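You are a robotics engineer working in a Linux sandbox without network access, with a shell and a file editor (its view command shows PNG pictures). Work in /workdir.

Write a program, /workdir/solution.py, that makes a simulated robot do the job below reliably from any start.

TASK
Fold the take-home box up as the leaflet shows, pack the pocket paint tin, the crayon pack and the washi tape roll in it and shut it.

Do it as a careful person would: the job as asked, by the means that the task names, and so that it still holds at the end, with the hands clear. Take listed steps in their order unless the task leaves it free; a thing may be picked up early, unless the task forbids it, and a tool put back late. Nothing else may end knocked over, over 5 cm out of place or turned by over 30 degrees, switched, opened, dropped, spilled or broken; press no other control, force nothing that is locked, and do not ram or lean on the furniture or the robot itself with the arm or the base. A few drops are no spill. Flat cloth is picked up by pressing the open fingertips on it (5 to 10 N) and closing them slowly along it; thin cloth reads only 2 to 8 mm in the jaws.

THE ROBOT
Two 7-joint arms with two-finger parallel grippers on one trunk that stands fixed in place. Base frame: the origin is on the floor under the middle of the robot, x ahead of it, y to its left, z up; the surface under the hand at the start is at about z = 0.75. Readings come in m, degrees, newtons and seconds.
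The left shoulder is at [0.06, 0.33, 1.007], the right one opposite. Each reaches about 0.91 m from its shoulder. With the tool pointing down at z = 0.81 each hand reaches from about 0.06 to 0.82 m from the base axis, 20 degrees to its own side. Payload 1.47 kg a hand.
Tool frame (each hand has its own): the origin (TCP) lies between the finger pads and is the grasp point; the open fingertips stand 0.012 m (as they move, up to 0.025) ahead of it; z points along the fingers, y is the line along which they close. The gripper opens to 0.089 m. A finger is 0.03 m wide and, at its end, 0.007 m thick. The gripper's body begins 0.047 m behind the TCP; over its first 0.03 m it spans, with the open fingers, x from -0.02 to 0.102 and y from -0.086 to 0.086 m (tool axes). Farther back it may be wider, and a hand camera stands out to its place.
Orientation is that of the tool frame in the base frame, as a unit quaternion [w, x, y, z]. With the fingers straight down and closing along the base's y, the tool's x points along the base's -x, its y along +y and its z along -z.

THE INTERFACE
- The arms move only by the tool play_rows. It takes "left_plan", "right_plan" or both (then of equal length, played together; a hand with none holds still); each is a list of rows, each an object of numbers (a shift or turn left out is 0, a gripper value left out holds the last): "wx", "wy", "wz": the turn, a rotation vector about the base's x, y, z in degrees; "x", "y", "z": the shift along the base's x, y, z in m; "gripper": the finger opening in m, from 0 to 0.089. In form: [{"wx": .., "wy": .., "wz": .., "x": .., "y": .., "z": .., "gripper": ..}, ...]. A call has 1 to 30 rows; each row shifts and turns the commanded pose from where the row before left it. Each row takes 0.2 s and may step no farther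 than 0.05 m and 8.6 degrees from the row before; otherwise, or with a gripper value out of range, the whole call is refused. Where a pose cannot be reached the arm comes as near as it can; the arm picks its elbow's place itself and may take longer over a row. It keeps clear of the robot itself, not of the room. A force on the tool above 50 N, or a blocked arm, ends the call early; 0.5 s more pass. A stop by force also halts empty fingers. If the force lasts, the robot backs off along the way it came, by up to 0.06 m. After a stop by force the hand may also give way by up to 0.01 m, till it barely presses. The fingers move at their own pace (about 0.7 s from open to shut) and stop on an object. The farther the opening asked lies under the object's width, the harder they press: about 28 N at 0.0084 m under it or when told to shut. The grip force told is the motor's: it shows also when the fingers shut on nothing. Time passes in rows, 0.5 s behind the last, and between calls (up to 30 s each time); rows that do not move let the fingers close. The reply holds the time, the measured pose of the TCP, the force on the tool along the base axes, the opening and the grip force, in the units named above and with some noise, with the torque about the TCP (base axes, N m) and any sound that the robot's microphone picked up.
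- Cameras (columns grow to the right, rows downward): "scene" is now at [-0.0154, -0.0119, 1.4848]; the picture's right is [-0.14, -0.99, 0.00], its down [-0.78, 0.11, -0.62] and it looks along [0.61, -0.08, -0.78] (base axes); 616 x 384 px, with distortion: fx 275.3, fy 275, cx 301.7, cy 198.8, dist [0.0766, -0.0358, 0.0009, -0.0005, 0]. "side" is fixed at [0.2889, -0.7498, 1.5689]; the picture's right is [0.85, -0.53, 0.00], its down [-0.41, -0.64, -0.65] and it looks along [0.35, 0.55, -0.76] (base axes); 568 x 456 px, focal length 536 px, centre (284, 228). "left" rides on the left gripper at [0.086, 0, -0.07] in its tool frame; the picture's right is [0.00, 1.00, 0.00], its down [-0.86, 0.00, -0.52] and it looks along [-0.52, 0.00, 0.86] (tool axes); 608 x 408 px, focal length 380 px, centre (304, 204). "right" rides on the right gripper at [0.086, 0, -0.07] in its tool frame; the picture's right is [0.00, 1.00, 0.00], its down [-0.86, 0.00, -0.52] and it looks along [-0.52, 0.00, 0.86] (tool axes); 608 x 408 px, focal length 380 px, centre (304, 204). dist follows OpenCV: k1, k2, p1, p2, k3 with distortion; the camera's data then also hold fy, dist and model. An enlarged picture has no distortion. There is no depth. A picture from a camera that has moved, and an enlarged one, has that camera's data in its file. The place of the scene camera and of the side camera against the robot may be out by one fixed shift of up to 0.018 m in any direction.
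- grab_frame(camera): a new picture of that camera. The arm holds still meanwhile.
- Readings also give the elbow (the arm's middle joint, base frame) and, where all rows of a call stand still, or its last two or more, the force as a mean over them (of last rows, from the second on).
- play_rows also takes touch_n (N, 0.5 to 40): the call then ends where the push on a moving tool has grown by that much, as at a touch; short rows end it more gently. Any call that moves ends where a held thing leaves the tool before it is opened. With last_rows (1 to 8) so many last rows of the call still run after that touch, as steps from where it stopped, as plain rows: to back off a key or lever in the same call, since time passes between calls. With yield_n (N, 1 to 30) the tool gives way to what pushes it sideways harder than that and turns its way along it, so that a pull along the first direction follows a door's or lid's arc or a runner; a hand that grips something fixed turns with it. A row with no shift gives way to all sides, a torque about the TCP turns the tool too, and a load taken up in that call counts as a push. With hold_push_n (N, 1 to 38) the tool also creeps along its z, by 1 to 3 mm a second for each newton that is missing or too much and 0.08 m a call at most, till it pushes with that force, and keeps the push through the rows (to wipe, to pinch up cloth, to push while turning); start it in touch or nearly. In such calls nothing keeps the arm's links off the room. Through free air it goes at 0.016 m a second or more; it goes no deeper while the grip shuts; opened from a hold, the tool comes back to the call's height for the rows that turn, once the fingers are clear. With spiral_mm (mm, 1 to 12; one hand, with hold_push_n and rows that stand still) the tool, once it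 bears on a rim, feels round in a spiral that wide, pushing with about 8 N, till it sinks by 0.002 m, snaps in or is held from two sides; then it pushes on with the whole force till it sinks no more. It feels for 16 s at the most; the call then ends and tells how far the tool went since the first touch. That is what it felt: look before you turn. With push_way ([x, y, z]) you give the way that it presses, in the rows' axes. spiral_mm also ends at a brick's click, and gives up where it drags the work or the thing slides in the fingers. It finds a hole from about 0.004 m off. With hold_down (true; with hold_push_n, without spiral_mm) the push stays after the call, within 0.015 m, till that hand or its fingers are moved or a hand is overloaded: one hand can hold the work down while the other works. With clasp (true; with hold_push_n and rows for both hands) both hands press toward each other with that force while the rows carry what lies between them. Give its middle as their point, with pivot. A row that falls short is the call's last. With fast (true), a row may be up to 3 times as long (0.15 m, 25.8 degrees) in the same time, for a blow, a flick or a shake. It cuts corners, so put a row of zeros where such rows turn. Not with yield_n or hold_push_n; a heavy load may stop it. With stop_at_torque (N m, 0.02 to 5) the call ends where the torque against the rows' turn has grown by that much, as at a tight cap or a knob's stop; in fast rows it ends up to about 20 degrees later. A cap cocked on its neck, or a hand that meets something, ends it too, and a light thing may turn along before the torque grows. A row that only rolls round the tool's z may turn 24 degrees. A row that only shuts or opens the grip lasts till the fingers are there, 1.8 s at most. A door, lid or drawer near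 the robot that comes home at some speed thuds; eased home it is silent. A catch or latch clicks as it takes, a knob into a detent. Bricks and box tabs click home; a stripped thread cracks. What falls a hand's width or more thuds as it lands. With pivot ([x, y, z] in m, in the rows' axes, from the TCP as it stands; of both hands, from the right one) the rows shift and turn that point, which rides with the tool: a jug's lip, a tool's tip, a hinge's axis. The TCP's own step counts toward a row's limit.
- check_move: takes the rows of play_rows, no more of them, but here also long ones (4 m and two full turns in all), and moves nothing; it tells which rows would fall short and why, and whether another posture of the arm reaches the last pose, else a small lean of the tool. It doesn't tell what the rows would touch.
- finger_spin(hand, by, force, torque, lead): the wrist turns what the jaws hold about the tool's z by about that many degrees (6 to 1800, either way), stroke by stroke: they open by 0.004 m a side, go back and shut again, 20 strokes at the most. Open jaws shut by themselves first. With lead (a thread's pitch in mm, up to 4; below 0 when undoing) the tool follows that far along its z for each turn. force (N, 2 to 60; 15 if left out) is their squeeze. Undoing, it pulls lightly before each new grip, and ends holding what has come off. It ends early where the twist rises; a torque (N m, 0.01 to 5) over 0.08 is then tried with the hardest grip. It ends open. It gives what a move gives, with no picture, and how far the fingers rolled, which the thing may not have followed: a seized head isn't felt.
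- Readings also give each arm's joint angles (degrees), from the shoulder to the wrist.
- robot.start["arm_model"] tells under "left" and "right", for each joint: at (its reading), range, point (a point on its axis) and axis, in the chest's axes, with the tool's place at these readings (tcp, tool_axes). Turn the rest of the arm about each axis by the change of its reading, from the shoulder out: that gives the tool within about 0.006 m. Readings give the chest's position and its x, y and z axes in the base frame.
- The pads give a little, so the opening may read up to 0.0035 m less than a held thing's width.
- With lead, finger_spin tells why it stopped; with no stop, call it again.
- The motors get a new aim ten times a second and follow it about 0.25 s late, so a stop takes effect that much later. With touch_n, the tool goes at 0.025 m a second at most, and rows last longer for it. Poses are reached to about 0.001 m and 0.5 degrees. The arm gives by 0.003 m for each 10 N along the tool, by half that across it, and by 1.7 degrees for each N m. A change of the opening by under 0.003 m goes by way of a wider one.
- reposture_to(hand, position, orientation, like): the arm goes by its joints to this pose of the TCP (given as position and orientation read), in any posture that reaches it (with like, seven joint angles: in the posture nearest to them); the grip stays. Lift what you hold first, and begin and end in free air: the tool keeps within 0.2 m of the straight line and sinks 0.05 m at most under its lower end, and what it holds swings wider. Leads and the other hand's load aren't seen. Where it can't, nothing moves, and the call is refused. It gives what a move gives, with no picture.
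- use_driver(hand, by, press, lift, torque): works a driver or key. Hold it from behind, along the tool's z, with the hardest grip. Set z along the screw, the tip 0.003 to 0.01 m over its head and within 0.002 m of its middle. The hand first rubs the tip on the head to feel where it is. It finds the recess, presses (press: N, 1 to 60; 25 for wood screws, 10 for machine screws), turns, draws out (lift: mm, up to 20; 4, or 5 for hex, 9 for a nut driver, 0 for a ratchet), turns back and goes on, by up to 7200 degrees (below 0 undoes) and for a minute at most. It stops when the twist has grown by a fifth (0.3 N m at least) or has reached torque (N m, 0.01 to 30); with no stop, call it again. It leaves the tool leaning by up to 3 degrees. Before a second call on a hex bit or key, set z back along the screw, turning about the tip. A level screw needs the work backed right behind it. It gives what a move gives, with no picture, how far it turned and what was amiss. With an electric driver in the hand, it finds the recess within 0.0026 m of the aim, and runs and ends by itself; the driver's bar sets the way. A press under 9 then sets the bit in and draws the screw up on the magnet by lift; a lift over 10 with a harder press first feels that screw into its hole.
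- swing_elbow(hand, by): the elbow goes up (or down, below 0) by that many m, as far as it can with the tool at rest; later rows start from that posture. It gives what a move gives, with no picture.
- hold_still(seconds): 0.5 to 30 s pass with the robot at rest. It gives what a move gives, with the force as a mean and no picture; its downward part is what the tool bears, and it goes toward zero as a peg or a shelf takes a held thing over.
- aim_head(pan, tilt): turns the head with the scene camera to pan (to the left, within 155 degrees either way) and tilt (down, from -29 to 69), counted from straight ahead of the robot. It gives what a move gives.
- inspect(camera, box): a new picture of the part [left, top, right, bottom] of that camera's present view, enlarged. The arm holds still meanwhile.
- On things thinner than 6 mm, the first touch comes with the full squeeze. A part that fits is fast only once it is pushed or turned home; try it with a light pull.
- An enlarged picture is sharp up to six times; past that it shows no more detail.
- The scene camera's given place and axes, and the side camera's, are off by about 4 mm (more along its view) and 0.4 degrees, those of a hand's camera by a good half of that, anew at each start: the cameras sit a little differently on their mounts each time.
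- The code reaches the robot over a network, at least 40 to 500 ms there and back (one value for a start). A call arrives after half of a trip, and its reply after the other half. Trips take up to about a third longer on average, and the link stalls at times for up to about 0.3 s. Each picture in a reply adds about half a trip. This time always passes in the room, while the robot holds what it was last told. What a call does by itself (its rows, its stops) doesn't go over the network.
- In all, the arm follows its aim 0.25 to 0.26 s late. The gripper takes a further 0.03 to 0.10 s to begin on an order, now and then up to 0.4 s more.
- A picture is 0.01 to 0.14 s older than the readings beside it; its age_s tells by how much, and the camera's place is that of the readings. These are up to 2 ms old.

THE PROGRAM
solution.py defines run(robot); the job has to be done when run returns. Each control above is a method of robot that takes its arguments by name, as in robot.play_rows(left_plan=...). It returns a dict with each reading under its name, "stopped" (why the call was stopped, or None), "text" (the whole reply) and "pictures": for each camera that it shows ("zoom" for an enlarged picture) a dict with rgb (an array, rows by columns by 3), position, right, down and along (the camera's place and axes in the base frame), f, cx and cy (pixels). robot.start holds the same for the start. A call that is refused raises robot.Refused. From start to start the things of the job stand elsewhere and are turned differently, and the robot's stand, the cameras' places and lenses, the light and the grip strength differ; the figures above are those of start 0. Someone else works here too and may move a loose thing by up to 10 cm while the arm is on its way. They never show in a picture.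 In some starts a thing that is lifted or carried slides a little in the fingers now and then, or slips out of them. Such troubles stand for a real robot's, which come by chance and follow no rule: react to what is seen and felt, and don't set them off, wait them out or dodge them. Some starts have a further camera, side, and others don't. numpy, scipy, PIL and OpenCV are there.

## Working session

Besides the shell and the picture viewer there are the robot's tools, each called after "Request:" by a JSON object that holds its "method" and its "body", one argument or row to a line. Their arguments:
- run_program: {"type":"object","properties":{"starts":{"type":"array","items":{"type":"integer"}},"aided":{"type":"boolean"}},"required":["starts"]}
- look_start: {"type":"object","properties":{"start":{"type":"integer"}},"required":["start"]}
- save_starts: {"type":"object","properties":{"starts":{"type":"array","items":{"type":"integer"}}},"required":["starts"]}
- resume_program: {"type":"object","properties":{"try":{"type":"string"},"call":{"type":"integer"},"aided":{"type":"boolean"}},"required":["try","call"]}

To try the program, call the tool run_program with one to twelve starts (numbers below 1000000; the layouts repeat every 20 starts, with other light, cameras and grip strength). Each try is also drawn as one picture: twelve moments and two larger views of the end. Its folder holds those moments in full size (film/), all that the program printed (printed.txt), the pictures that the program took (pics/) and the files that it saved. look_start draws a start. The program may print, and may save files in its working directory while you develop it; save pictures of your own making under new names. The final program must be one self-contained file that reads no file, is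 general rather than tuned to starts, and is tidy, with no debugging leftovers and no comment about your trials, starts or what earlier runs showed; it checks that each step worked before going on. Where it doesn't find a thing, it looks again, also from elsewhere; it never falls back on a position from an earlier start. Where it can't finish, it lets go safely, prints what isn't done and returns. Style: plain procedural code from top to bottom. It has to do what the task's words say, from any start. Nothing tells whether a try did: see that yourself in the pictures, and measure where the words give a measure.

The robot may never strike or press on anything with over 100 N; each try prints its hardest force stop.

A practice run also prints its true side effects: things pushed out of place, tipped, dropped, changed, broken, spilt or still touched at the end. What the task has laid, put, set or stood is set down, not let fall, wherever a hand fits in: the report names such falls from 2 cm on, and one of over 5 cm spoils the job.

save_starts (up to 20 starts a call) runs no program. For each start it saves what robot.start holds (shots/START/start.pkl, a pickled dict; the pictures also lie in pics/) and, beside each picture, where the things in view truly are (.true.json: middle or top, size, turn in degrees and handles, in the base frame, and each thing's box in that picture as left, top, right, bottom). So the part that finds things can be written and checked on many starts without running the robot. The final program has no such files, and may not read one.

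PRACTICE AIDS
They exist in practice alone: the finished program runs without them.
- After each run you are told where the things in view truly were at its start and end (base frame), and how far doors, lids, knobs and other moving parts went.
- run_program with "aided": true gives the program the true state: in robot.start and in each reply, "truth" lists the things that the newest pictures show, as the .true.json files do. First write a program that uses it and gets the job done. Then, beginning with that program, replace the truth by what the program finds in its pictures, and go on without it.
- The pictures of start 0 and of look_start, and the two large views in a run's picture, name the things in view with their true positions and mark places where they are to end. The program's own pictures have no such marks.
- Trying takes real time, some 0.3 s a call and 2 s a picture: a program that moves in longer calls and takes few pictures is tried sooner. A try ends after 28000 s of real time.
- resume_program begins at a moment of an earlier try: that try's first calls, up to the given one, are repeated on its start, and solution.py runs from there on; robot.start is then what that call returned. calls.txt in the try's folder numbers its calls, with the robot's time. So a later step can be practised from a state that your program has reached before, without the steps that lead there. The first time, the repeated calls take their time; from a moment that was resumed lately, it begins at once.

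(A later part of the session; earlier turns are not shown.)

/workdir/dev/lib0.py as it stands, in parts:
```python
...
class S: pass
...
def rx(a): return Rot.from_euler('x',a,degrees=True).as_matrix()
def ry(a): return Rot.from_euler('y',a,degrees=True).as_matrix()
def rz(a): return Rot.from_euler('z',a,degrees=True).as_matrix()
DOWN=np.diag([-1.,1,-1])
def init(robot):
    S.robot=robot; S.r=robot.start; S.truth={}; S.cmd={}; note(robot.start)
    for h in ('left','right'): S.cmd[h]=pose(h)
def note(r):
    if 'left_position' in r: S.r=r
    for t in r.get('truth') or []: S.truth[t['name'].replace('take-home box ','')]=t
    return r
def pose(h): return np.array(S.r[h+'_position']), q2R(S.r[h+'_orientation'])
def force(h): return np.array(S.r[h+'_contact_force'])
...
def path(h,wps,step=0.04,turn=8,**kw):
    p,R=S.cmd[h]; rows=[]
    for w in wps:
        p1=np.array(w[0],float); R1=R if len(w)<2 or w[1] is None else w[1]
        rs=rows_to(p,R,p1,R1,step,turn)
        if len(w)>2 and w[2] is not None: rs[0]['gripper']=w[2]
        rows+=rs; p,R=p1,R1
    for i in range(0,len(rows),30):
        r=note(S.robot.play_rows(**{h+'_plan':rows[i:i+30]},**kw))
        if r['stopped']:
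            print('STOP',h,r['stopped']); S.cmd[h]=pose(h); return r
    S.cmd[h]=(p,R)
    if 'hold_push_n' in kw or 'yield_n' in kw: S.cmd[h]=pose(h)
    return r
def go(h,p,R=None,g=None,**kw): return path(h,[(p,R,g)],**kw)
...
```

View /workdir/pics/r002.png

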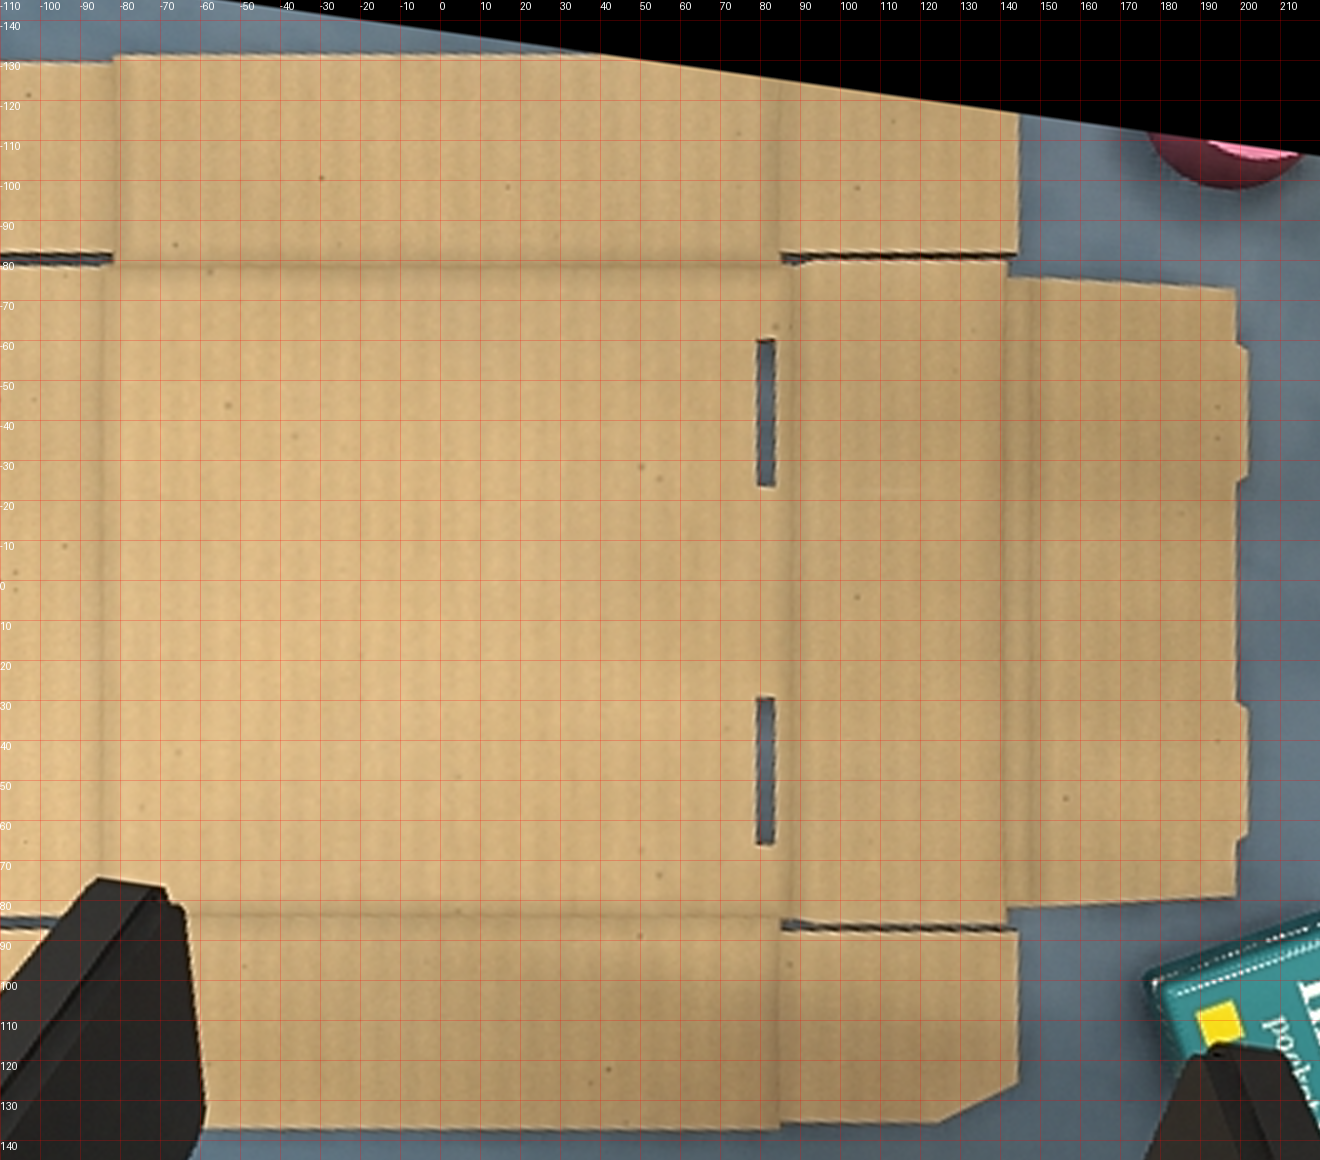

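View /workdir/pics/r005.png

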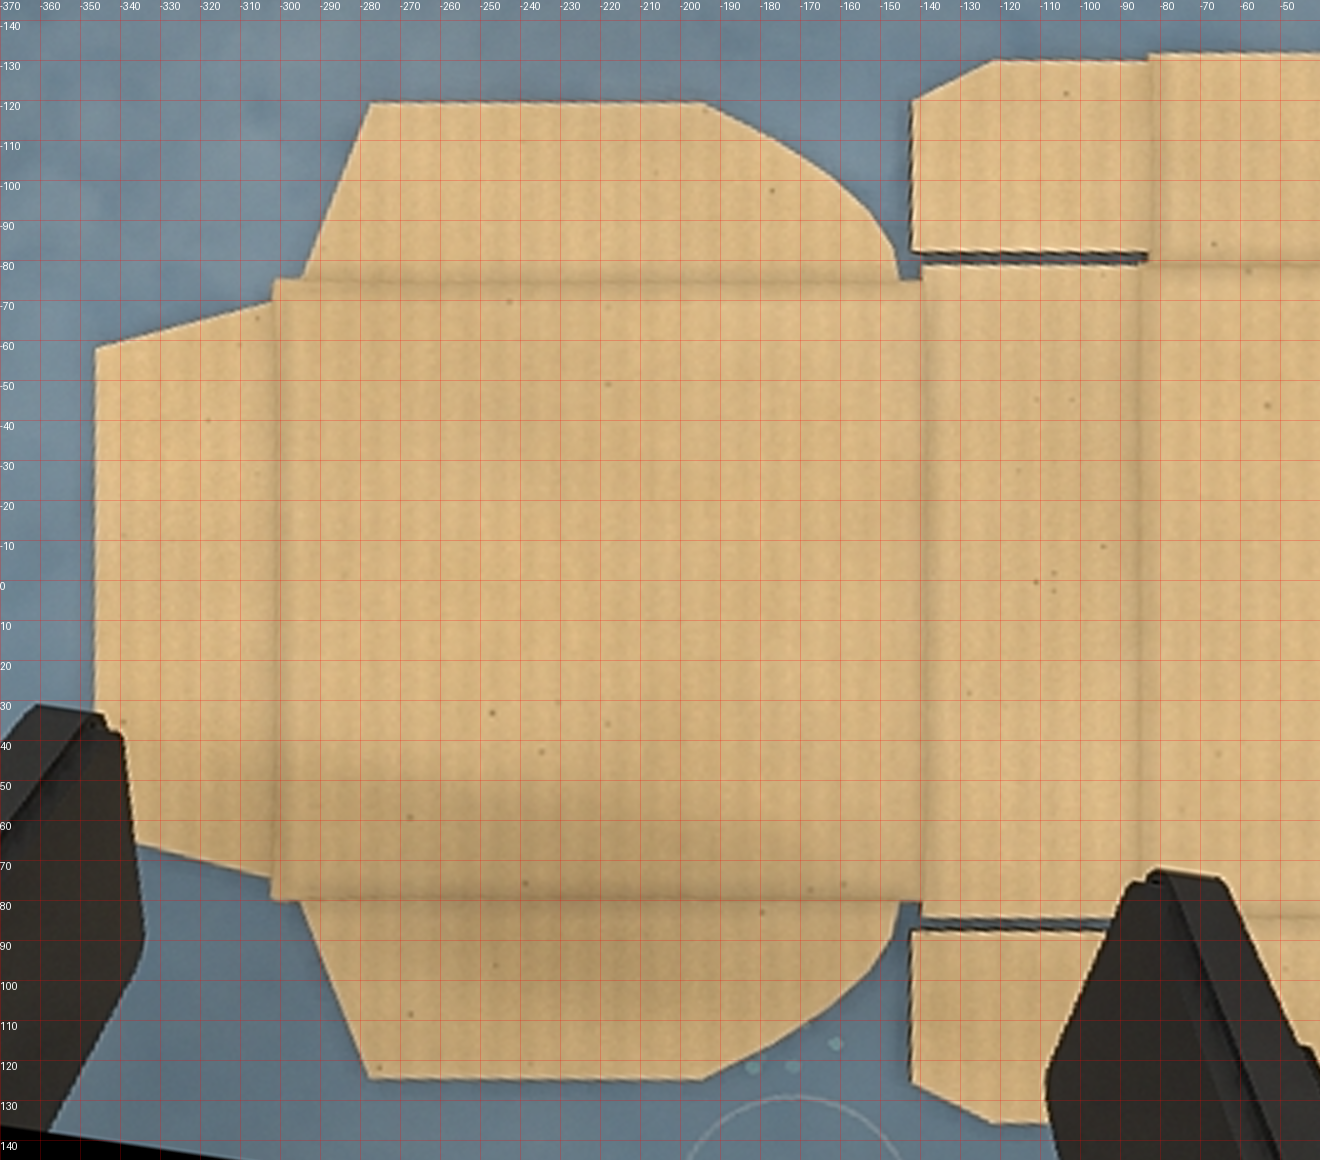

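```bash
cd /workdir; cat >> dev/lib0.py <<'EOF'
TZ=0.75
def boxframe():
    b=S.truth['take-home box']; a=b['yaw']+180
    try:
        d=np.array(S.truth['inner wall']['pivot'])-np.array(S.truth['back wall']['pivot']); a2=np.degrees(np.arctan2(d[1],d[0]))-90
        if abs((a2-a+180)%360-180)<1: a=a2
    except KeyError: pass
    S.B=rz(a); S.c=np.array([b['centre'][0],b['centre'][1],TZ])
def W(x,y,z): return S.c+S.B@np.array([x,y,z])/1000
def toB(p): return (np.array(p)-S.c)@S.B*1000
def ahead(g):
    y=0.035465-(0.0889-g)/2
    return 0.012+np.sqrt(0.055**2-y*y)-0.04204
def tip(x,y,z,R,g=0.0,off=(0,0,0)):
    R=S.B@R
    return W(x,y,z)-R@(np.array([0,0,ahead(g)])+np.array(off)/1000),R
def tipB(h,g=None):
    p,R=pose(h); return toB(p+R[:,2]*ahead(S.r[h+'_grip_width'] if g is None else g))
def rp(h,s=''):
    print(s,h,'tip',tipB(h).round(1),'F',(force(h)@S.B).round(1),'g',S.r[h+'_grip_width'])
def look(cam='side',P=None,half=0.2,show=None):
    if P is None: P=W(0,-20,20)
    d=S.robot.start['pictures'].get(cam) if cam=='side' else None
    if d is None: d=note(S.robot.grab_frame(camera=cam))['pictures'][cam]
    v=np.array(P)-d['position']
    z=v@d['along']; u=d['cx']+d['f']*(v@d['right'])/z; w=d['cy']+d['f']*(v@d['down'])/z; s=half*d['f']/z
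    H,Wd=d['rgb'].shape[:2]; k=Wd/H
    r=note(S.robot.inspect(camera=cam,box=[max(0,int(u-s*k)),max(0,int(w-s)),min(Wd,int(u+s*k)),min(H,int(w+s))]))
    return r
def angles(s=''):
    print(s,{n:t['now'] for n,t in S.truth.items() if 'now' in t and abs(t['now'])>0.5},S.truth['take-home box']['centre'],S.truth['take-home box']['yaw'],S.truth['take-home box']['tilt'])
EOF
cat > dev/e2.py <<'EOF'
def run(robot):
    init(robot); boxframe()
    RL=rx(-25)@rz(90)@DOWN
    go('left',*tip(40,50,60,RL),g=0.0)
    go('left',*tip(40,50,12,RL)); rp('left')
    r=go('left',*tip(40,50,0,RL),touch_n=3); rp('left')
    r=note(robot.play_rows(left_plan=[{}]*5,hold_push_n=15,hold_down=True,push_way=[0,0,-1])); rp('left'); print(r['text'][-300:])
    RR=rz(-90)@DOWN
    go('right',*tip(-155,-20,60,RR),g=0.0); print(S.r['text'])
    go('right',*tip(-155,-20,8,RR)); rp('right')
    go('right',*tip(-155,-20,-4,RR),touch_n=2); rp('right')
    z0=tipB('right')[2]
    go('right',*tip(-155,-20,z0+1.0,RR)); rp('right')
    go('right',*tip(-135,-20,z0+1.0,RR),touch_n=3); rp('right'); rp('left')
    x0=tipB('right')[0]
    look(); angles()
    for a in (3,6,10,15,20,30,45):
        go('right',*tip(x0+1+53.4*(1-np.cos(np.radians(a))),-20,z0+1+53.4*np.sin(np.radians(a)),RR),step=0.003); rp('right',a); look(); angles()
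EOF
cat dev/lib0.py dev/e2.py > solution.py
```

```text
(no output)
```

Request:
{"method": "run_program", "body": {
  "starts": [18],
  "aided": true
}}

```text
start 18: the program ran to its end; ended at 29 s after 24 calls; force stops 0; side effects: kit box is still touched; picture: runs/005_start18/film.png
truly, at the start (base frame, m): take-home box middle [0.437, -0.002, 0.751], turned -179.0 degrees; pocket paint tin middle [0.483, 0.27, 0.759], turned -160.0 degrees; take-home box inside top [0.437, -0.004, 0.753], turned -179.0 degrees; crayon pack middle [0.258, 0.113, 0.759], turned -72.0 degrees; washi tape roll middle [0.317, 0.206, 0.759], turned -91.0 degrees; take-home box inner wall middle [0.435, 0.171, 0.751], turned to -0.0 degrees (shut 90.0, open 0.0); take-home box wall top middle [0.435, 0.141, 0.751], turned to -0.0 degrees (shut 90.0, open 0.0); take-home box right side middle [0.329, -0.003, 0.751], turned to -0.0 degrees (shut 90.0, open 0.0); take-home box front wall middle [0.435, 0.111, 0.751], turned to -0.0 degrees (shut 90.0, open 0.0); take-home box back wall middle [0.438, -0.115, 0.751], turned to -0.0 degrees (shut 90.0, open 0.0); take-home box right back ear middle [0.33, -0.116, 0.751], turned to 0.0 degrees (shut 90.0, open 0.0); take-home box right front ear middle [0.327, 0.109, 0.751], turned to -0.0 degrees (shut 90.0, open 0.0); take-home box left front ear middle [0.543, 0.112, 0.751], turned to -0.0 degrees (shut 90.0, open 0.0); take-home box left side middle [0.545, -0.001, 0.751], turned to -0.0 degrees (shut 90.0, open 0.0); take-home box left back ear middle [0.546, -0.113, 0.751], turned to 0.0 degrees (shut 90.0, open 0.0); take-home box lid middle [0.44, -0.223, 0.751], turned to 0.0 degrees (shut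 90.0, open 0.0)
truly, at the end (base frame, m): take-home box middle [0.439, -0.003, 0.751], turned -180.0 degrees; pocket paint tin middle [0.483, 0.27, 0.759], turned -160.0 degrees; take-home box inside top [0.439, -0.005, 0.753], turned -180.0 degrees; crayon pack middle [0.258, 0.113, 0.759], turned -72.0 degrees; washi tape roll middle [0.317, 0.206, 0.759], turned -91.0 degrees; take-home box right side middle [0.331, -0.004, 0.751], turned to -0.0 degrees (shut 90.0, open 0.0); take-home box front wall middle [0.438, 0.11, 0.751], turned to 0.0 degrees (shut 90.0, open 0.0); take-home box left front ear middle [0.546, 0.11, 0.752], turned to 0.0 degrees (shut 90.0, open 0.0); take-home box wall top middle [0.438, 0.14, 0.752], turned to -0.0 degrees (shut 90.0, open 0.0); take-home box left side middle [0.547, -0.002, 0.751], turned to 0.0 degrees (shut 90.0, open 0.0); take-home box right back ear middle [0.332, -0.117, 0.752], turned to 0.1 degrees (shut 90.0, open 0.0); take-home box inner wall middle [0.437, 0.169, 0.752], turned to -0.0 degrees (shut 90.0, open 0.0); take-home box right front ear middle [0.33, 0.109, 0.752], turned to 0.1 degrees (shut 90.0, open 0.0); take-home box back wall middle [0.44, -0.116, 0.751], turned to 0.0 degrees (shut 90.0, open 0.0); take-home box left back ear middle [0.548, -0.115, 0.752], turned to 0.0 degrees (shut 90.0, open 0.0); take-home box right lid wing middle [0.343, -0.229, 0.752], turned to 0.0 degrees (shut 90.0, open 0.0)
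truly, parts that move: take-home box inner wall turns from 90 (shut) to 0 (open) degrees: -0 at the start, -0 to -0 on the way, -0 at the end; take-home box wall top turns from 90 (shut) to 0 (open) degrees: -0 at the start, -0 to -0 on the way, -0 at the end; take-home box right side turns from 90 (shut) to 0 (open) degrees: -0 at the start, -0 to -0 on the way, -0 at the end; take-home box front wall turns from 90 (shut) to 0 (open) degrees: -0 at the start, -0 to -0 on the way, 0 at the end; take-home box back wall turns from 90 (shut) to 0 (open) degrees: -0 at the start, -0 to -0 on the way, 0 at the end; take-home box right back ear turns from 90 (shut) to 0 (open) degrees: 0 at the start, 0 to 0.1 on the way, 0.1 at the end; take-home box right front ear turns from 90 (shut) to 0 (open) degrees: -0 at the start, -0 to 0.1 on the way, 0.1 at the end; take-home box left front ear turns from 90 (shut) to 0 (open) degrees: -0 at the start, -0 to -0 on the way, 0 at the end
6, -9.8, 4.1, 109.7, 0.7, 80.0, -140.5]
right_elbow: [0.0603, -0.3266, 1.306]
left joints allow a turn about the tool's z of: [60.0, -290.0]
chest position: [-0.0004, 0.0001, 1.0068]
chest axes: [[1.0, 0.0, 0.0004], [0.0, 1.0, 0.0], [-0.0004, 0.0, 1.0]]
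head pan, tilt: [4.4, 61.2]
t: 10.8
left_position: [0.4772, 0.0584, 0.7808]
left_orientation: [0.152, 0.696, -0.684, 0.154]
left_contact_force: [-4.0, 2.7, 15.9]
left_still pressing with: 15
left_wrist_torque: [0.09, 0.15, 0.0]
left_grip_width: 0.0003
left_gripper_force: 22.2
left_joint angles: [65.6, 25.0, -39.2, 127.3, 68.0, 39.9, -115.1]
left_elbow: [0.1559, 0.195, 1.2551]
right_position: [0.2828, -0.0245, 0.8337]
right_orientation: [-0.002, 0.703, 0.712, 0.0]
right_contact_force: [-0.1, 0.1, 0.2]
right_wrist_torque: [-0.02, 0.02, 0.05]
right_grip_width: 0.0
right_gripper_force: 23.5
right_joint angles: [33.1, -4.6, 20.8, 146.3, 3.0, 37.9, -39.2]
right_elbow: [0.0704, -0.304, 1.3026]
right joints allow a turn about the tool's z of: [210.0, -130.0]
chest position: [-0.0003, 0.0001, 1.0068]
chest axes: [[1.0, 0.0, 0.0003], [0.0, 1.0, 0.0], [-0.0003, 0.0, 1.0]]
head pan, tilt: [4.4, 61.2]
 right tip [-154.8  -19.3    7. ] F [-0.6  0.1  0.4] g 0.0
STOP right stopped in row 1 (right hand): the force on the tool changed by as much as was asked; the commanded pose now lies on the row's line, as far along as the tool got
 right tip [-155.1  -19.8    0.2] F [ 0.5 -0.8  0.9] g 0.0
 right tip [-155.2  -20.2    1.6] F [-0.5 -0.7  0.5] g 0.0
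STOP right stopped in row 1 (right hand): the force on the tool changed by as much as was asked; the commanded pose now lies on the row's line, as far along as the tool got
 right tip [-136.6  -18.8    3. ] F [0.5 1.1 2.6] g 0.0
 left tip [41.2 49.5  8.9] F [-4.1  2.5 15.2] g 0.0003
 {} [0.439, -0.003, 0.751] -179.0 0
3 right tip [-137.6  -21.3    3. ] F [0.2 0.3 0.3] g 0.0
 {} [0.439, -0.003, 0.751] -179.0 0
6 right tip [-137.9  -20.7    6.4] F [-0.3  0.3  0. ] g 0.0
 {} [0.439, -0.003, 0.751] -179.0 0
10 right tip [-137.4  -20.8    9.6] F [-0.3 -0.2 -0.5] g 0.0
 {} [0.439, -0.003, 0.751] -180.0 0
15 right tip [-136.7  -21.2   13.8] F [ 0.4  0.1 -0.1] g 0.0
 {} [0.439, -0.003, 0.751] -180.0 0
20 right tip [-134.8  -21.1   18.9] F [ 0.3 -0.3  0.2] g 0.0
 {} [0.439, -0.003, 0.751] -180.0 0
30 right tip [-130.   -20.5   26.6] F [-0.5 -0.4  0.6] g 0.0
 {} [0.439, -0.003, 0.751] -180.0 0
45 right tip [-122.1  -21.3   38.5] F [ 0.4 -0.  -0.7] g 0.0
 {} [0.439, -0.003, 0.751] -180.0 0
```

```bash
cd /workdir; sed -i "s/print('STOP',h,r\['stopped'\]);/print('STOP',h,r['stopped'][:90]);/" dev/lib0.py; cat > dev/e2.py <<'EOF'
def run(robot):
    init(robot); boxframe()
    RL=rx(-25)@rz(90)@DOWN
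    go('left',*tip(40,50,60,RL),g=0.0)
    go('left',*tip(40,50,12,RL))
    r=go('left',*tip(40,50,0,RL),touch_n=3); rp('left')
    r=note(robot.play_rows(left_plan=[{}]*5,hold_push_n=20,hold_down=True,push_way=[0,0,-1])); rp('left')
    look(); boxframe()
    RR=rz(0)@DOWN
    go('right',*tip(-160,-20,60,RR),g=0.0)
    go('right',*tip(-160,-20,8,RR)); rp('right')
    go('right',*tip(-160,-20,-4,RR),touch_n=2); rp('right')
    z0=tipB('right')[2]
    for x in (-155,-152,-150,-149,-148,-147,-146):
        go('right',*tip(x,-20,z0,RR)); rp('right',x)
    look(P=W(-135,-20,0),half=0.06); angles()
    for a in (3,6,10,15,20,30,45):
        go('right',*tip(-146+53.4*(1-np.cos(np.radians(a))),-20,z0+53.4*np.sin(np.radians(a)),RR),step=0.003); rp('right',a); look(); angles()
EOF
cat dev/lib0.py dev/e2.py > solution.py
```

```text
(no output)
```

Request:
{"method": "run_program", "body": {
  "starts": [18],
  "aided": true
}}

```text
start 18: the program ran to its end; ended at 33 s after 30 calls; force stops 0; side effects: kit box is still touched; picture: runs/006_start18/film.png
truly, at the start (base frame, m): take-home box middle [0.437, -0.002, 0.751], turned -179.0 degrees; pocket paint tin middle [0.483, 0.27, 0.759], turned -160.0 degrees; take-home box inside top [0.437, -0.004, 0.753], turned -179.0 degrees; crayon pack middle [0.258, 0.113, 0.759], turned -72.0 degrees; washi tape roll middle [0.317, 0.206, 0.759], turned -91.0 degrees; take-home box inner wall middle [0.435, 0.171, 0.751], turned to -0.0 degrees (shut 90.0, open 0.0); take-home box wall top middle [0.435, 0.141, 0.751], turned to -0.0 degrees (shut 90.0, open 0.0); take-home box right side middle [0.329, -0.003, 0.751], turned to -0.0 degrees (shut 90.0, open 0.0); take-home box front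 wall middle [0.435, 0.111, 0.751], turned to -0.0 degrees (shut 90.0, open 0.0); take-home box back wall middle [0.438, -0.115, 0.751], turned to -0.0 degrees (shut 90.0, open 0.0); take-home box right back ear middle [0.33, -0.116, 0.751], turned to 0.0 degrees (shut 90.0, open 0.0); take-home box right front ear middle [0.327, 0.109, 0.751], turned to -0.0 degrees (shut 90.0, open 0.0); take-home box left front ear middle [0.543, 0.112, 0.751], turned to -0.0 degrees (shut 90.0, open 0.0); take-home box left side middle [0.545, -0.001, 0.751], turned to -0.0 degrees (shut 90.0, open 0.0); take-home box left back ear middle [0.546, -0.113, 0.751], turned to 0.0 degrees (shut 90.0, open 0.0); take-home box lid middle [0.44, -0.223, 0.751], turned to 0.0 degrees (shut 90.0, open 0.0)
truly, at the end (base frame, m): take-home box middle [0.44, -0.004, 0.751], turned -179.0 degrees; pocket paint tin middle [0.483, 0.27, 0.759], turned -160.0 degrees; take-home box inside top [0.44, -0.005, 0.753], turned -179.0 degrees; crayon pack middle [0.258, 0.113, 0.759], turned -72.0 degrees; washi tape roll middle [0.317, 0.206, 0.759], turned -91.0 degrees; take-home box right side middle [0.332, -0.006, 0.752], turned to 0.6 degrees (shut 90.0, open 0.0); take-home box front wall middle [0.438, 0.11, 0.751], turned to 0.0 degrees (shut 90.0, open 0.0); take-home box left front ear middle [0.546, 0.111, 0.752], turned to 0.0 degrees (shut 90.0, open 0.0); take-home box wall top middle [0.438, 0.14, 0.752], turned to -0.0 degrees (shut 90.0, open 0.0); take-home box left side middle [0.548, -0.002, 0.751], turned to 0.0 degrees (shut 90.0, open 0.0); take-home box right back ear middle [0.334, -0.118, 0.752], turned to 0.0 degrees (shut 90.0, open 0.0); take-home box inner wall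 middle [0.437, 0.169, 0.752], turned to -0.0 degrees (shut 90.0, open 0.0); take-home box right front ear middle [0.33, 0.107, 0.752], turned to 0.0 degrees (shut 90.0, open 0.0); take-home box back wall middle [0.442, -0.117, 0.751], turned to 0.0 degrees (shut 90.0, open 0.0); take-home box left back ear middle [0.55, -0.114, 0.752], turned to 0.0 degrees (shut 90.0, open 0.0); take-home box right lid wing middle [0.347, -0.23, 0.752], turned to 0.0 degrees (shut 90.0, open 0.0)
truly, parts that move: take-home box inner wall turns from 90 (shut) to 0 (open) degrees: -0 at the start, -0 to -0 on the way, -0 at the end; take-home box wall top turns from 90 (shut) to 0 (open) degrees: -0 at the start, -0 to -0 on the way, -0 at the end; take-home box right side turns from 90 (shut) to 0 (open) degrees: -0 at the start, -0 to 3.9 on the way, 0.6 at the end; take-home box front wall turns from 90 (shut) to 0 (open) degrees: -0 at the start, -0 to -0 on the way, 0 at the end; take-home box back wall turns from 90 (shut) to 0 (open) degrees: -0 at the start, -0 to -0 on the way, 0 at the end; take-home box right back ear turns from 90 (shut) to 0 (open) degrees: 0 at the start, 0 to 0 on the way, 0 at the end; take-home box right front ear turns from 90 (shut) to 0 (open) degrees: -0 at the start, -0 to -0 on the way, 0 at the end; take-home box left front ear turns from 90 (shut) to 0 (open) degrees: -0 at the start, -0 to -0 on the way, 0 at the end
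STOP left stopped in row 1 (left hand): the force on the tool changed by as much as was asked; the c
 left tip [40.  50.6  9.4] F [-0.6 -0.7  0.2] g 0.0003
 left tip [40.3 50.   9. ] F [-6.2  4.  17.9] g 0.0003
 right tip [-159.5  -20.     6.8] F [-0.9  0.8  0.4] g 0.0
STOP right stopped in row 1 (right hand): the force on the tool changed by as much as was asked; the 
 right tip [-158.9  -20.     0.3] F [-0.7 -0.6  0.8] g 0.0
-155 right tip [-155.   -20.8    0.8] F [ 0.1 -0.8 -0.1] g 0.0
-152 right tip [-151.9  -20.6    0.9] F [ 0.1 -0.3  0.7] g 0.0
-150 right tip [-150.1  -20.5    1.1] F [-0.5  0.4  0.4] g 0.0
-149 right tip [-149.3  -19.4    1.1] F [ 0.3 -0.5 -0.6] g 0.0
-148 right tip [-149.3  -19.4    1.1] F [-1.3 -0.5  0.5] g 0.0
-147 right tip [-148.3  -20.2    1.3] F [-3.3 -1.1  0.6] g 0.0
-146 right tip [-148.1  -20.3    1.3] F [-3.3 -0.3  0.9] g 0.0
 {} [0.439, -0.003, 0.751] -179.0 0
3 right tip [-147.7  -20.7    2.2] F [-2.6 -1.4 -1.3] g 0.0
 {'right side': 1.4} [0.44, -0.003, 0.751] -179.0 0
6 right tip [-147.6  -20.3    5.6] F [-3.8 -1.5 -1.5] g 0.0
 {'right side': 3.9} [0.44, -0.003, 0.751] -179.0 0
10 right tip [-146.5  -20.6    9.5] F [ 0.7 -0.6  0.1] g 0.0
 {'right side': 0.7} [0.44, -0.003, 0.751] -179.0 0
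15 right tip [-145.9  -20.6   14.7] F [-0.3  0.3 -0.7] g 0.0
 {'right side': 0.7} [0.44, -0.003, 0.751] -179.0 0
20 right tip [-143.7  -20.6   18.8] F [-0.  -0.2  0.7] g 0.0
 {'right side': 0.7} [0.44, -0.003, 0.751] -179.0 0
30 right tip [-138.9  -20.9   27.2] F [ 0.6 -0.  -0.2] g 0.0
 {'right side': 0.6} [0.44, -0.004, 0.751] -179.0 0
45 right tip [-131.2  -20.3   38.5] F [-0.1 -0.4 -0.2] g 0.0
 {'right side': 0.6} [0.44, -0.004, 0.751] -179.0 0
```

```bash
cd /workdir; sed -i "s/print('STOP',h,r\['stopped'\]\[:90\]);/('as much as was asked' in r['stopped']) or print('STOP',h,r['stopped'][:200]);/" dev/lib0.py; cat > dev/e3.py <<'EOF'
def run(robot):
    init(robot); boxframe()
    go('left',[0.4,0.35,1.05],DOWN)
    X,Y=-110,-390
    def probe(R,g,off,name):
        go('right',*tip(X,Y,40,R,g,off),g=g)
        go('right',*tip(X,Y,16,R,g,off))
        go('right',*tip(X,Y,-5,R,g,off),touch_n=2,step=0.002)
        note(robot.play_rows(right_plan=[{}]*5,hold_push_n=3,push_way=[0,0,-1]))
        p,Rm=pose('right'); n=Rm.T@np.array([0,0,-1.])
        w=S.r['right_grip_width']
        print(name,'g',w,'dir',n.round(3),'support',round((p[2]-TZ)*1000,2),'model',round((n@(np.array([0,0,ahead(w)])+np.array(off)/1000))*1000,2),'F',force('right'))
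        S.cmd['right']=pose('right')
        go('right',*tip(X,Y,40,R,g,off))
    for g in (0.0,0.02,0.05,0.089): probe(DOWN,g,(0,0,0),'flat')
    for g in (0.05,):
        for a in (5,10,20,30,40,50,58): probe(rx(a)@DOWN,g,(0,-g*500,0),f'rx{a}')
    for a in (10,20,40,58): probe(rx(a)@DOWN,0,(0,0,0),f'closed rx{a}')
    for a in (10,30,50): probe(rx(a)@rz(-90)@DOWN,0,(0,0,0),f'closed side{a}')
EOF
cat dev/lib0.py dev/e3.py > solution.py
```

```text
(no output)
```

Request:
{"method": "run_program", "body": {
  "starts": [18]
}}

```text
start 18: the program crashed; ended at 0 s after 0 calls; force stops 0; side effects: none; picture: runs/007_start18/film.png
truly, at the start (base frame, m): take-home box middle [0.437, -0.002, 0.751], turned -179.0 degrees; pocket paint tin middle [0.483, 0.27, 0.759], turned -160.0 degrees; take-home box inside top [0.437, -0.004, 0.753], turned -179.0 degrees; crayon pack middle [0.258, 0.113, 0.759], turned -72.0 degrees; washi tape roll middle [0.317, 0.206, 0.759], turned -91.0 degrees; take-home box inner wall middle [0.435, 0.171, 0.751], turned to -0.0 degrees (shut 90.0, open 0.0); take-home box wall top middle [0.435, 0.141, 0.751], turned to -0.0 degrees (shut 90.0, open 0.0); take-home box right side middle [0.329, -0.003, 0.751], turned to -0.0 degrees (shut 90.0, open 0.0); take-home box front wall middle [0.435, 0.111, 0.751], turned to -0.0 degrees (shut 90.0, open 0.0); take-home box back wall middle [0.438, -0.115, 0.751], turned to -0.0 degrees (shut 90.0, open 0.0); take-home box right back ear middle [0.33, -0.116, 0.751], turned to 0.0 degrees (shut 90.0, open 0.0); take-home box right front ear middle [0.327, 0.109, 0.751], turned to -0.0 degrees (shut 90.0, open 0.0); take-home box left front ear middle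 [0.543, 0.112, 0.751], turned to -0.0 degrees (shut 90.0, open 0.0); take-home box left side middle [0.545, -0.001, 0.751], turned to -0.0 degrees (shut 90.0, open 0.0); take-home box left back ear middle [0.546, -0.113, 0.751], turned to 0.0 degrees (shut 90.0, open 0.0); take-home box lid middle [0.44, -0.223, 0.751], turned to 0.0 degrees (shut 90.0, open 0.0)
truly, at the end (base frame, m): take-home box middle [0.437, -0.002, 0.751], turned -179.0 degrees; pocket paint tin middle [0.483, 0.27, 0.759], turned -160.0 degrees; take-home box inside top [0.437, -0.004, 0.753], turned -179.0 degrees; crayon pack middle [0.258, 0.113, 0.759], turned -72.0 degrees; washi tape roll middle [0.317, 0.206, 0.759], turned -91.0 degrees; take-home box inner wall middle [0.435, 0.171, 0.751], turned to -0.0 degrees (shut 90.0, open 0.0); take-home box wall top middle [0.435, 0.141, 0.751], turned to -0.0 degrees (shut 90.0, open 0.0); take-home box right side middle [0.329, -0.003, 0.751], turned to -0.0 degrees (shut 90.0, open 0.0); take-home box front wall middle [0.435, 0.111, 0.751], turned to -0.0 degrees (shut 90.0, open 0.0); take-home box back wall middle [0.438, -0.115, 0.751], turned to -0.0 degrees (shut 90.0, open 0.0); take-home box right back ear middle [0.33, -0.116, 0.751], turned to 0.0 degrees (shut 90.0, open 0.0); take-home box right front ear middle [0.327, 0.109, 0.751], turned to -0.0 degrees (shut 90.0, open 0.0); take-home box left front ear middle [0.543, 0.112, 0.751], turned to -0.0 degrees (shut 90.0, open 0.0); take-home box left side middle [0.545, -0.001, 0.751], turned to -0.0 degrees (shut 90.0, open 0.0); take-home box left back ear middle [0.546, -0.113, 0.751], turned to 0.0 degrees (shut 90.0, open 0.0); take-home box lid middle [0.44, -0.223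, 0.751], turned to 0.0 degrees (shut 90.0, open 0.0)
truly, parts that move: take-home box inner wall turns from 90 (shut) to 0 (open) degrees: -0 at the start, -0 to -0 on the way, -0 at the end; take-home box wall top turns from 90 (shut) to 0 (open) degrees: -0 at the start, -0 to -0 on the way, -0 at the end; take-home box right side turns from 90 (shut) to 0 (open) degrees: -0 at the start, -0 to -0 on the way, -0 at the end; take-home box front wall turns from 90 (shut) to 0 (open) degrees: -0 at the start, -0 to -0 on the way, -0 at the end; take-home box back wall turns from 90 (shut) to 0 (open) degrees: -0 at the start, -0 to -0 on the way, -0 at the end; take-home box right back ear turns from 90 (shut) to 0 (open) degrees: 0 at the start, 0 to 0 on the way, 0 at the end; take-home box right front ear turns from 90 (shut) to 0 (open) degrees: -0 at the start, -0 to -0 on the way, -0 at the end; take-home box left front ear turns from 90 (shut) to 0 (open) degrees: -0 at the start, -0 to -0 on the way, -0 at the end
Traceback (most recent call last):
  File "solution.py", line 76, in run
    init(robot); boxframe()
                 ~~~~~~~~^^
  File "solution.py", line 46, in boxframe
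    b=S.truth['take-home box']; a=b['yaw']+180
      ~~~~~~~^^^^^^^^^^^^^^^^^
KeyError: 'take-home box'
```

Request:
{"method": "run_program", "body": {
  "starts": [18],
  "aided": true
}}

```text
start 18: the program ran to its end; ended at 140 s after 91 calls; force stops 0; side effects: none; picture: runs/008_start18/film.png
truly, at the start (base frame, m): take-home box middle [0.437, -0.002, 0.751], turned -179.0 degrees; pocket paint tin middle [0.483, 0.27, 0.759], turned -160.0 degrees; take-home box inside top [0.437, -0.004, 0.753], turned -179.0 degrees; crayon pack middle [0.258, 0.113, 0.759], turned -72.0 degrees; washi tape roll middle [0.317, 0.206, 0.759], turned -91.0 degrees; take-home box inner wall middle [0.435, 0.171, 0.751], turned to -0.0 degrees (shut 90.0, open 0.0); take-home box wall top middle [0.435, 0.141, 0.751], turned to -0.0 degrees (shut 90.0, open 0.0); take-home box right side middle [0.329, -0.003, 0.751], turned to -0.0 degrees (shut 90.0, open 0.0); take-home box front wall middle [0.435, 0.111, 0.751], turned to -0.0 degrees (shut 90.0, open 0.0); take-home box back wall middle [0.438, -0.115, 0.751], turned to -0.0 degrees (shut 90.0, open 0.0); take-home box right back ear middle [0.33, -0.116, 0.751], turned to 0.0 degrees (shut 90.0, open 0.0); take-home box right front ear middle [0.327, 0.109, 0.751], turned to -0.0 degrees (shut 90.0, open 0.0); take-home box left front ear middle [0.543, 0.112, 0.751], turned to -0.0 degrees (shut 90.0, open 0.0); take-home box left side middle [0.545, -0.001, 0.751], turned to -0.0 degrees (shut 90.0, open 0.0); take-home box left back ear middle [0.546, -0.113, 0.751], turned to 0.0 degrees (shut 90.0, open 0.0); take-home box lid middle [0.44, -0.223, 0.751], turned to 0.0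 degrees (shut 90.0, open 0.0)
truly, at the end (base frame, m): take-home box middle [0.437, -0.002, 0.751], turned -179.0 degrees; pocket paint tin middle [0.483, 0.27, 0.759], turned -160.0 degrees; take-home box inside top [0.437, -0.004, 0.753], turned -179.0 degrees; crayon pack middle [0.258, 0.113, 0.759], turned -72.0 degrees; washi tape roll middle [0.317, 0.206, 0.759], turned -91.0 degrees; take-home box lid flap middle [0.441, -0.327, 0.751], turned to 0.0 degrees (shut 90.0, open 0.0); take-home box right lid wing middle [0.342, -0.228, 0.751], turned to 0.0 degrees (shut 90.0, open 0.0); take-home box lid middle [0.44, -0.223, 0.751], turned to 0.0 degrees (shut 90.0, open 0.0); take-home box left lid wing middle [0.537, -0.225, 0.751], turned to 0.0 degrees (shut 90.0, open 0.0); take-home box right back ear middle [0.33, -0.116, 0.751], turned to 0.0 degrees (shut 90.0, open 0.0); take-home box back wall middle [0.438, -0.115, 0.751], turned to -0.0 degrees (shut 90.0, open 0.0); take-home box inner wall middle [0.435, 0.171, 0.751], turned to -0.0 degrees (shut 90.0, open 0.0); take-home box wall top middle [0.435, 0.141, 0.751], turned to -0.0 degrees (shut 90.0, open 0.0); box leaflet middle [0.667, -0.238, 0.883], turned -93.0 degrees; take-home box left back ear middle [0.546, -0.113, 0.751], turned to 0.0 degrees (shut 90.0, open 0.0); take-home box front wall middle [0.435, 0.111, 0.751], turned to -0.0 degrees (shut 90.0, open 0.0)
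truly, parts that move: take-home box inner wall turns from 90 (shut) to 0 (open) degrees: -0 at the start, -0 to -0 on the way, -0 at the end; take-home box wall top turns from 90 (shut) to 0 (open) degrees: -0 at the start, -0 to -0 on the way, -0 at the end; take-home box right side turns from 90 (shut) to 0 (open) degrees: -0 at the start, -0 to -0 on the way, -0 at the end; take-home box front wall turns from 90 (shut) to 0 (open) degrees: -0 at the start, -0 to -0 on the way, -0 at the end; take-home box back wall turns from 90 (shut) to 0 (open) degrees: -0 at the start, -0 to -0 on the way, -0 at the end; take-home box right back ear turns from 90 (shut) to 0 (open) degrees: 0 at the start, 0 to 0 on the way, 0 at the end; take-home box right front ear turns from 90 (shut) to 0 (open) degrees: -0 at the start, -0 to -0 on the way, -0 at the end; take-home box left front ear turns from 90 (shut) to 0 (open) degrees: -0 at the start, -0 to -0 on the way, -0 at the end
flat g 0.0 dir [0.004 0.    1.   ] support 24.4 model 24.22 F [1.1 1.1 1.9]
flat g 0.0203 dir [-0.006 -0.     1.   ] support 25.3 model 24.95 F [-1.5 -0.5  2.5]
flat g 0.0499 dir [0.002 0.    1.   ] support 22.9 model 22.59 F [-0.8 -0.4  0.3]
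flat g 0.0888 dir [0.002 0.    1.   ] support 12.2 model 12.04 F [-1.9  0.7  3.9]
rx5 g 0.0501 dir [-0.004 -0.088  0.996] support 25.4 model 24.67 F [-0.4 -0.4  1.3]
rx10 g 0.0501 dir [ 0.001 -0.169  0.986] support 27.6 model 26.47 F [-0.8 -0.6  1.5]
rx20 g 0.0501 dir [-0.002 -0.343  0.939] support 31.8 model 29.76 F [-0.2 -1.   2.6]
rx30 g 0.0501 dir [-0.    -0.502  0.865] support 34.6 model 32.06 F [ 0.3 -0.7  3.7]
rx40 g 0.0501 dir [ 0.002 -0.645  0.765] support 36.1 model 33.36 F [ 0.5 -0.2  2.5]
rx50 g 0.0497 dir [ 0.006 -0.764  0.646] support 39.4 model 33.7 F [-0.5  0.2  1.9]
rx58 g 0.0499 dir [-0.002 -0.849  0.529] support 40.5 model 33.17 F [ 0.6 -0.4  3. ]
closed rx10 g 0.0002 dir [-0.001 -0.177  0.984] support 24.8 model 23.85 F [-0.5  1.3  2.5]
closed rx20 g 0.0002 dir [ 0.    -0.341  0.94 ] support 24.4 model 22.79 F [ 0.4 -0.6  2.6]
closed rx40 g 0.0002 dir [-0.    -0.64   0.769] support 21.9 model 18.63 F [-1.4 -0.7  2.7]
closed rx58 g 0.0002 dir [ 0.001 -0.846  0.534] support 22.7 model 12.94 F [-0.9 -0.6  2.9]
closed side10 g 0.0002 dir [-0.173 -0.008  0.985] support 26.6 model 23.87 F [-0.4  0.5  3. ]
closed side30 g 0.0002 dir [-0.501  0.004  0.865] support 28.7 model 20.97 F [-1.2 -0.3  2.4]
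closed side50 g 0.0002 dir [-0.768  0.001  0.64 ] support 27.1 model 15.52 F [-0.7 -1.   3.6]
```

```bash
cd /workdir; cat >> dev/lib0.py <<'EOF'
def vB(*v): return [float(x) for x in S.B@np.array(v,float)]
def row(x=0,y=0,z=0):
    d=S.B@np.array([x,y,z])/1000; return dict(x=d[0],y=d[1],z=d[2])
def play(h,rows,**kw):
    r=note(S.robot.play_rows(**{h+'_plan':rows},**kw)); S.cmd[h]=pose(h)
    if r['stopped'] and 'as much as was asked' not in r['stopped']: print('STOP',r['stopped'][:200])
    for l in r['text'].split('\n'):
        if 'sound' in l or 'click' in l or 'heard' in l: print(l)
    return r
sd=lambda a: np.sin(np.radians(a)); cd=lambda a: np.cos(np.radians(a))
EOF
cat > dev/e2.py <<'EOF'
def run(robot):
    init(robot); boxframe()
    RL=ry(25)@rx(-20)@rz(90)@DOWN
    RL=rx(-30)@DOWN
    go('left',*tip(45,30,60,RL),g=0.0)
    go('left',*tip(45,30,12,RL))
    r=go('left',*tip(45,30,0,RL),touch_n=3)
    play('left',[{}]*5,hold_push_n=25,hold_down=True,push_way=[0,0,-1]); rp('left')
    look(); boxframe()
    RR=rz(0)@DOWN
    Y=-10
    go('right',*tip(-158,Y,60,RR),g=0.0)
    go('right',*tip(-158,Y,8,RR))
    go('right',*tip(-158,Y,-4,RR),touch_n=2); rp('right')
    go('right',*tip(-152,Y,-0.6,RR)); rp('right')
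    play('right',[{}]*5,hold_push_n=8,push_way=vB(1,0,0)); rp('right'); rp('left')
    look(P=W(-135,Y,0),half=0.06); angles()
    for k in range(4):
        play('right',[row(z=1.5,x=0.2*k)]*4,hold_push_n=8,push_way=vB(1,0,0)); rp('right'); look(); angles()
    x,y,z=tipB('right')
    go('right',*tip(x-12,Y,z,RR)); look(); angles('released')
    robot.hold_still(seconds=5); look(); angles('released 5s')
    RR=rz(-90)@DOWN
    go('right',*tip(-160,Y,3,RR)); 
    def at(a,r): return (-81.4-r*cd(a)-1.5*sd(a)-7,Y,1.5+r*sd(a)-1.5*cd(a))
    last=15
    for A in (45,90,110,130):
        for a in range(last,A+1,15 if A<=90 else 10):
            go('right',*tip(*at(a,40),RR),step=0.005); look(); rp('right',a); angles()
        go('right',*tip(*at(max(A-50,5),45),RR),step=0.005); look(); angles('released')
        robot.hold_still(seconds=5); look(); angles('released 5s')
        last=A
EOF
cat dev/lib0.py dev/e2.py > solution.py
```

```text
(no output)
```

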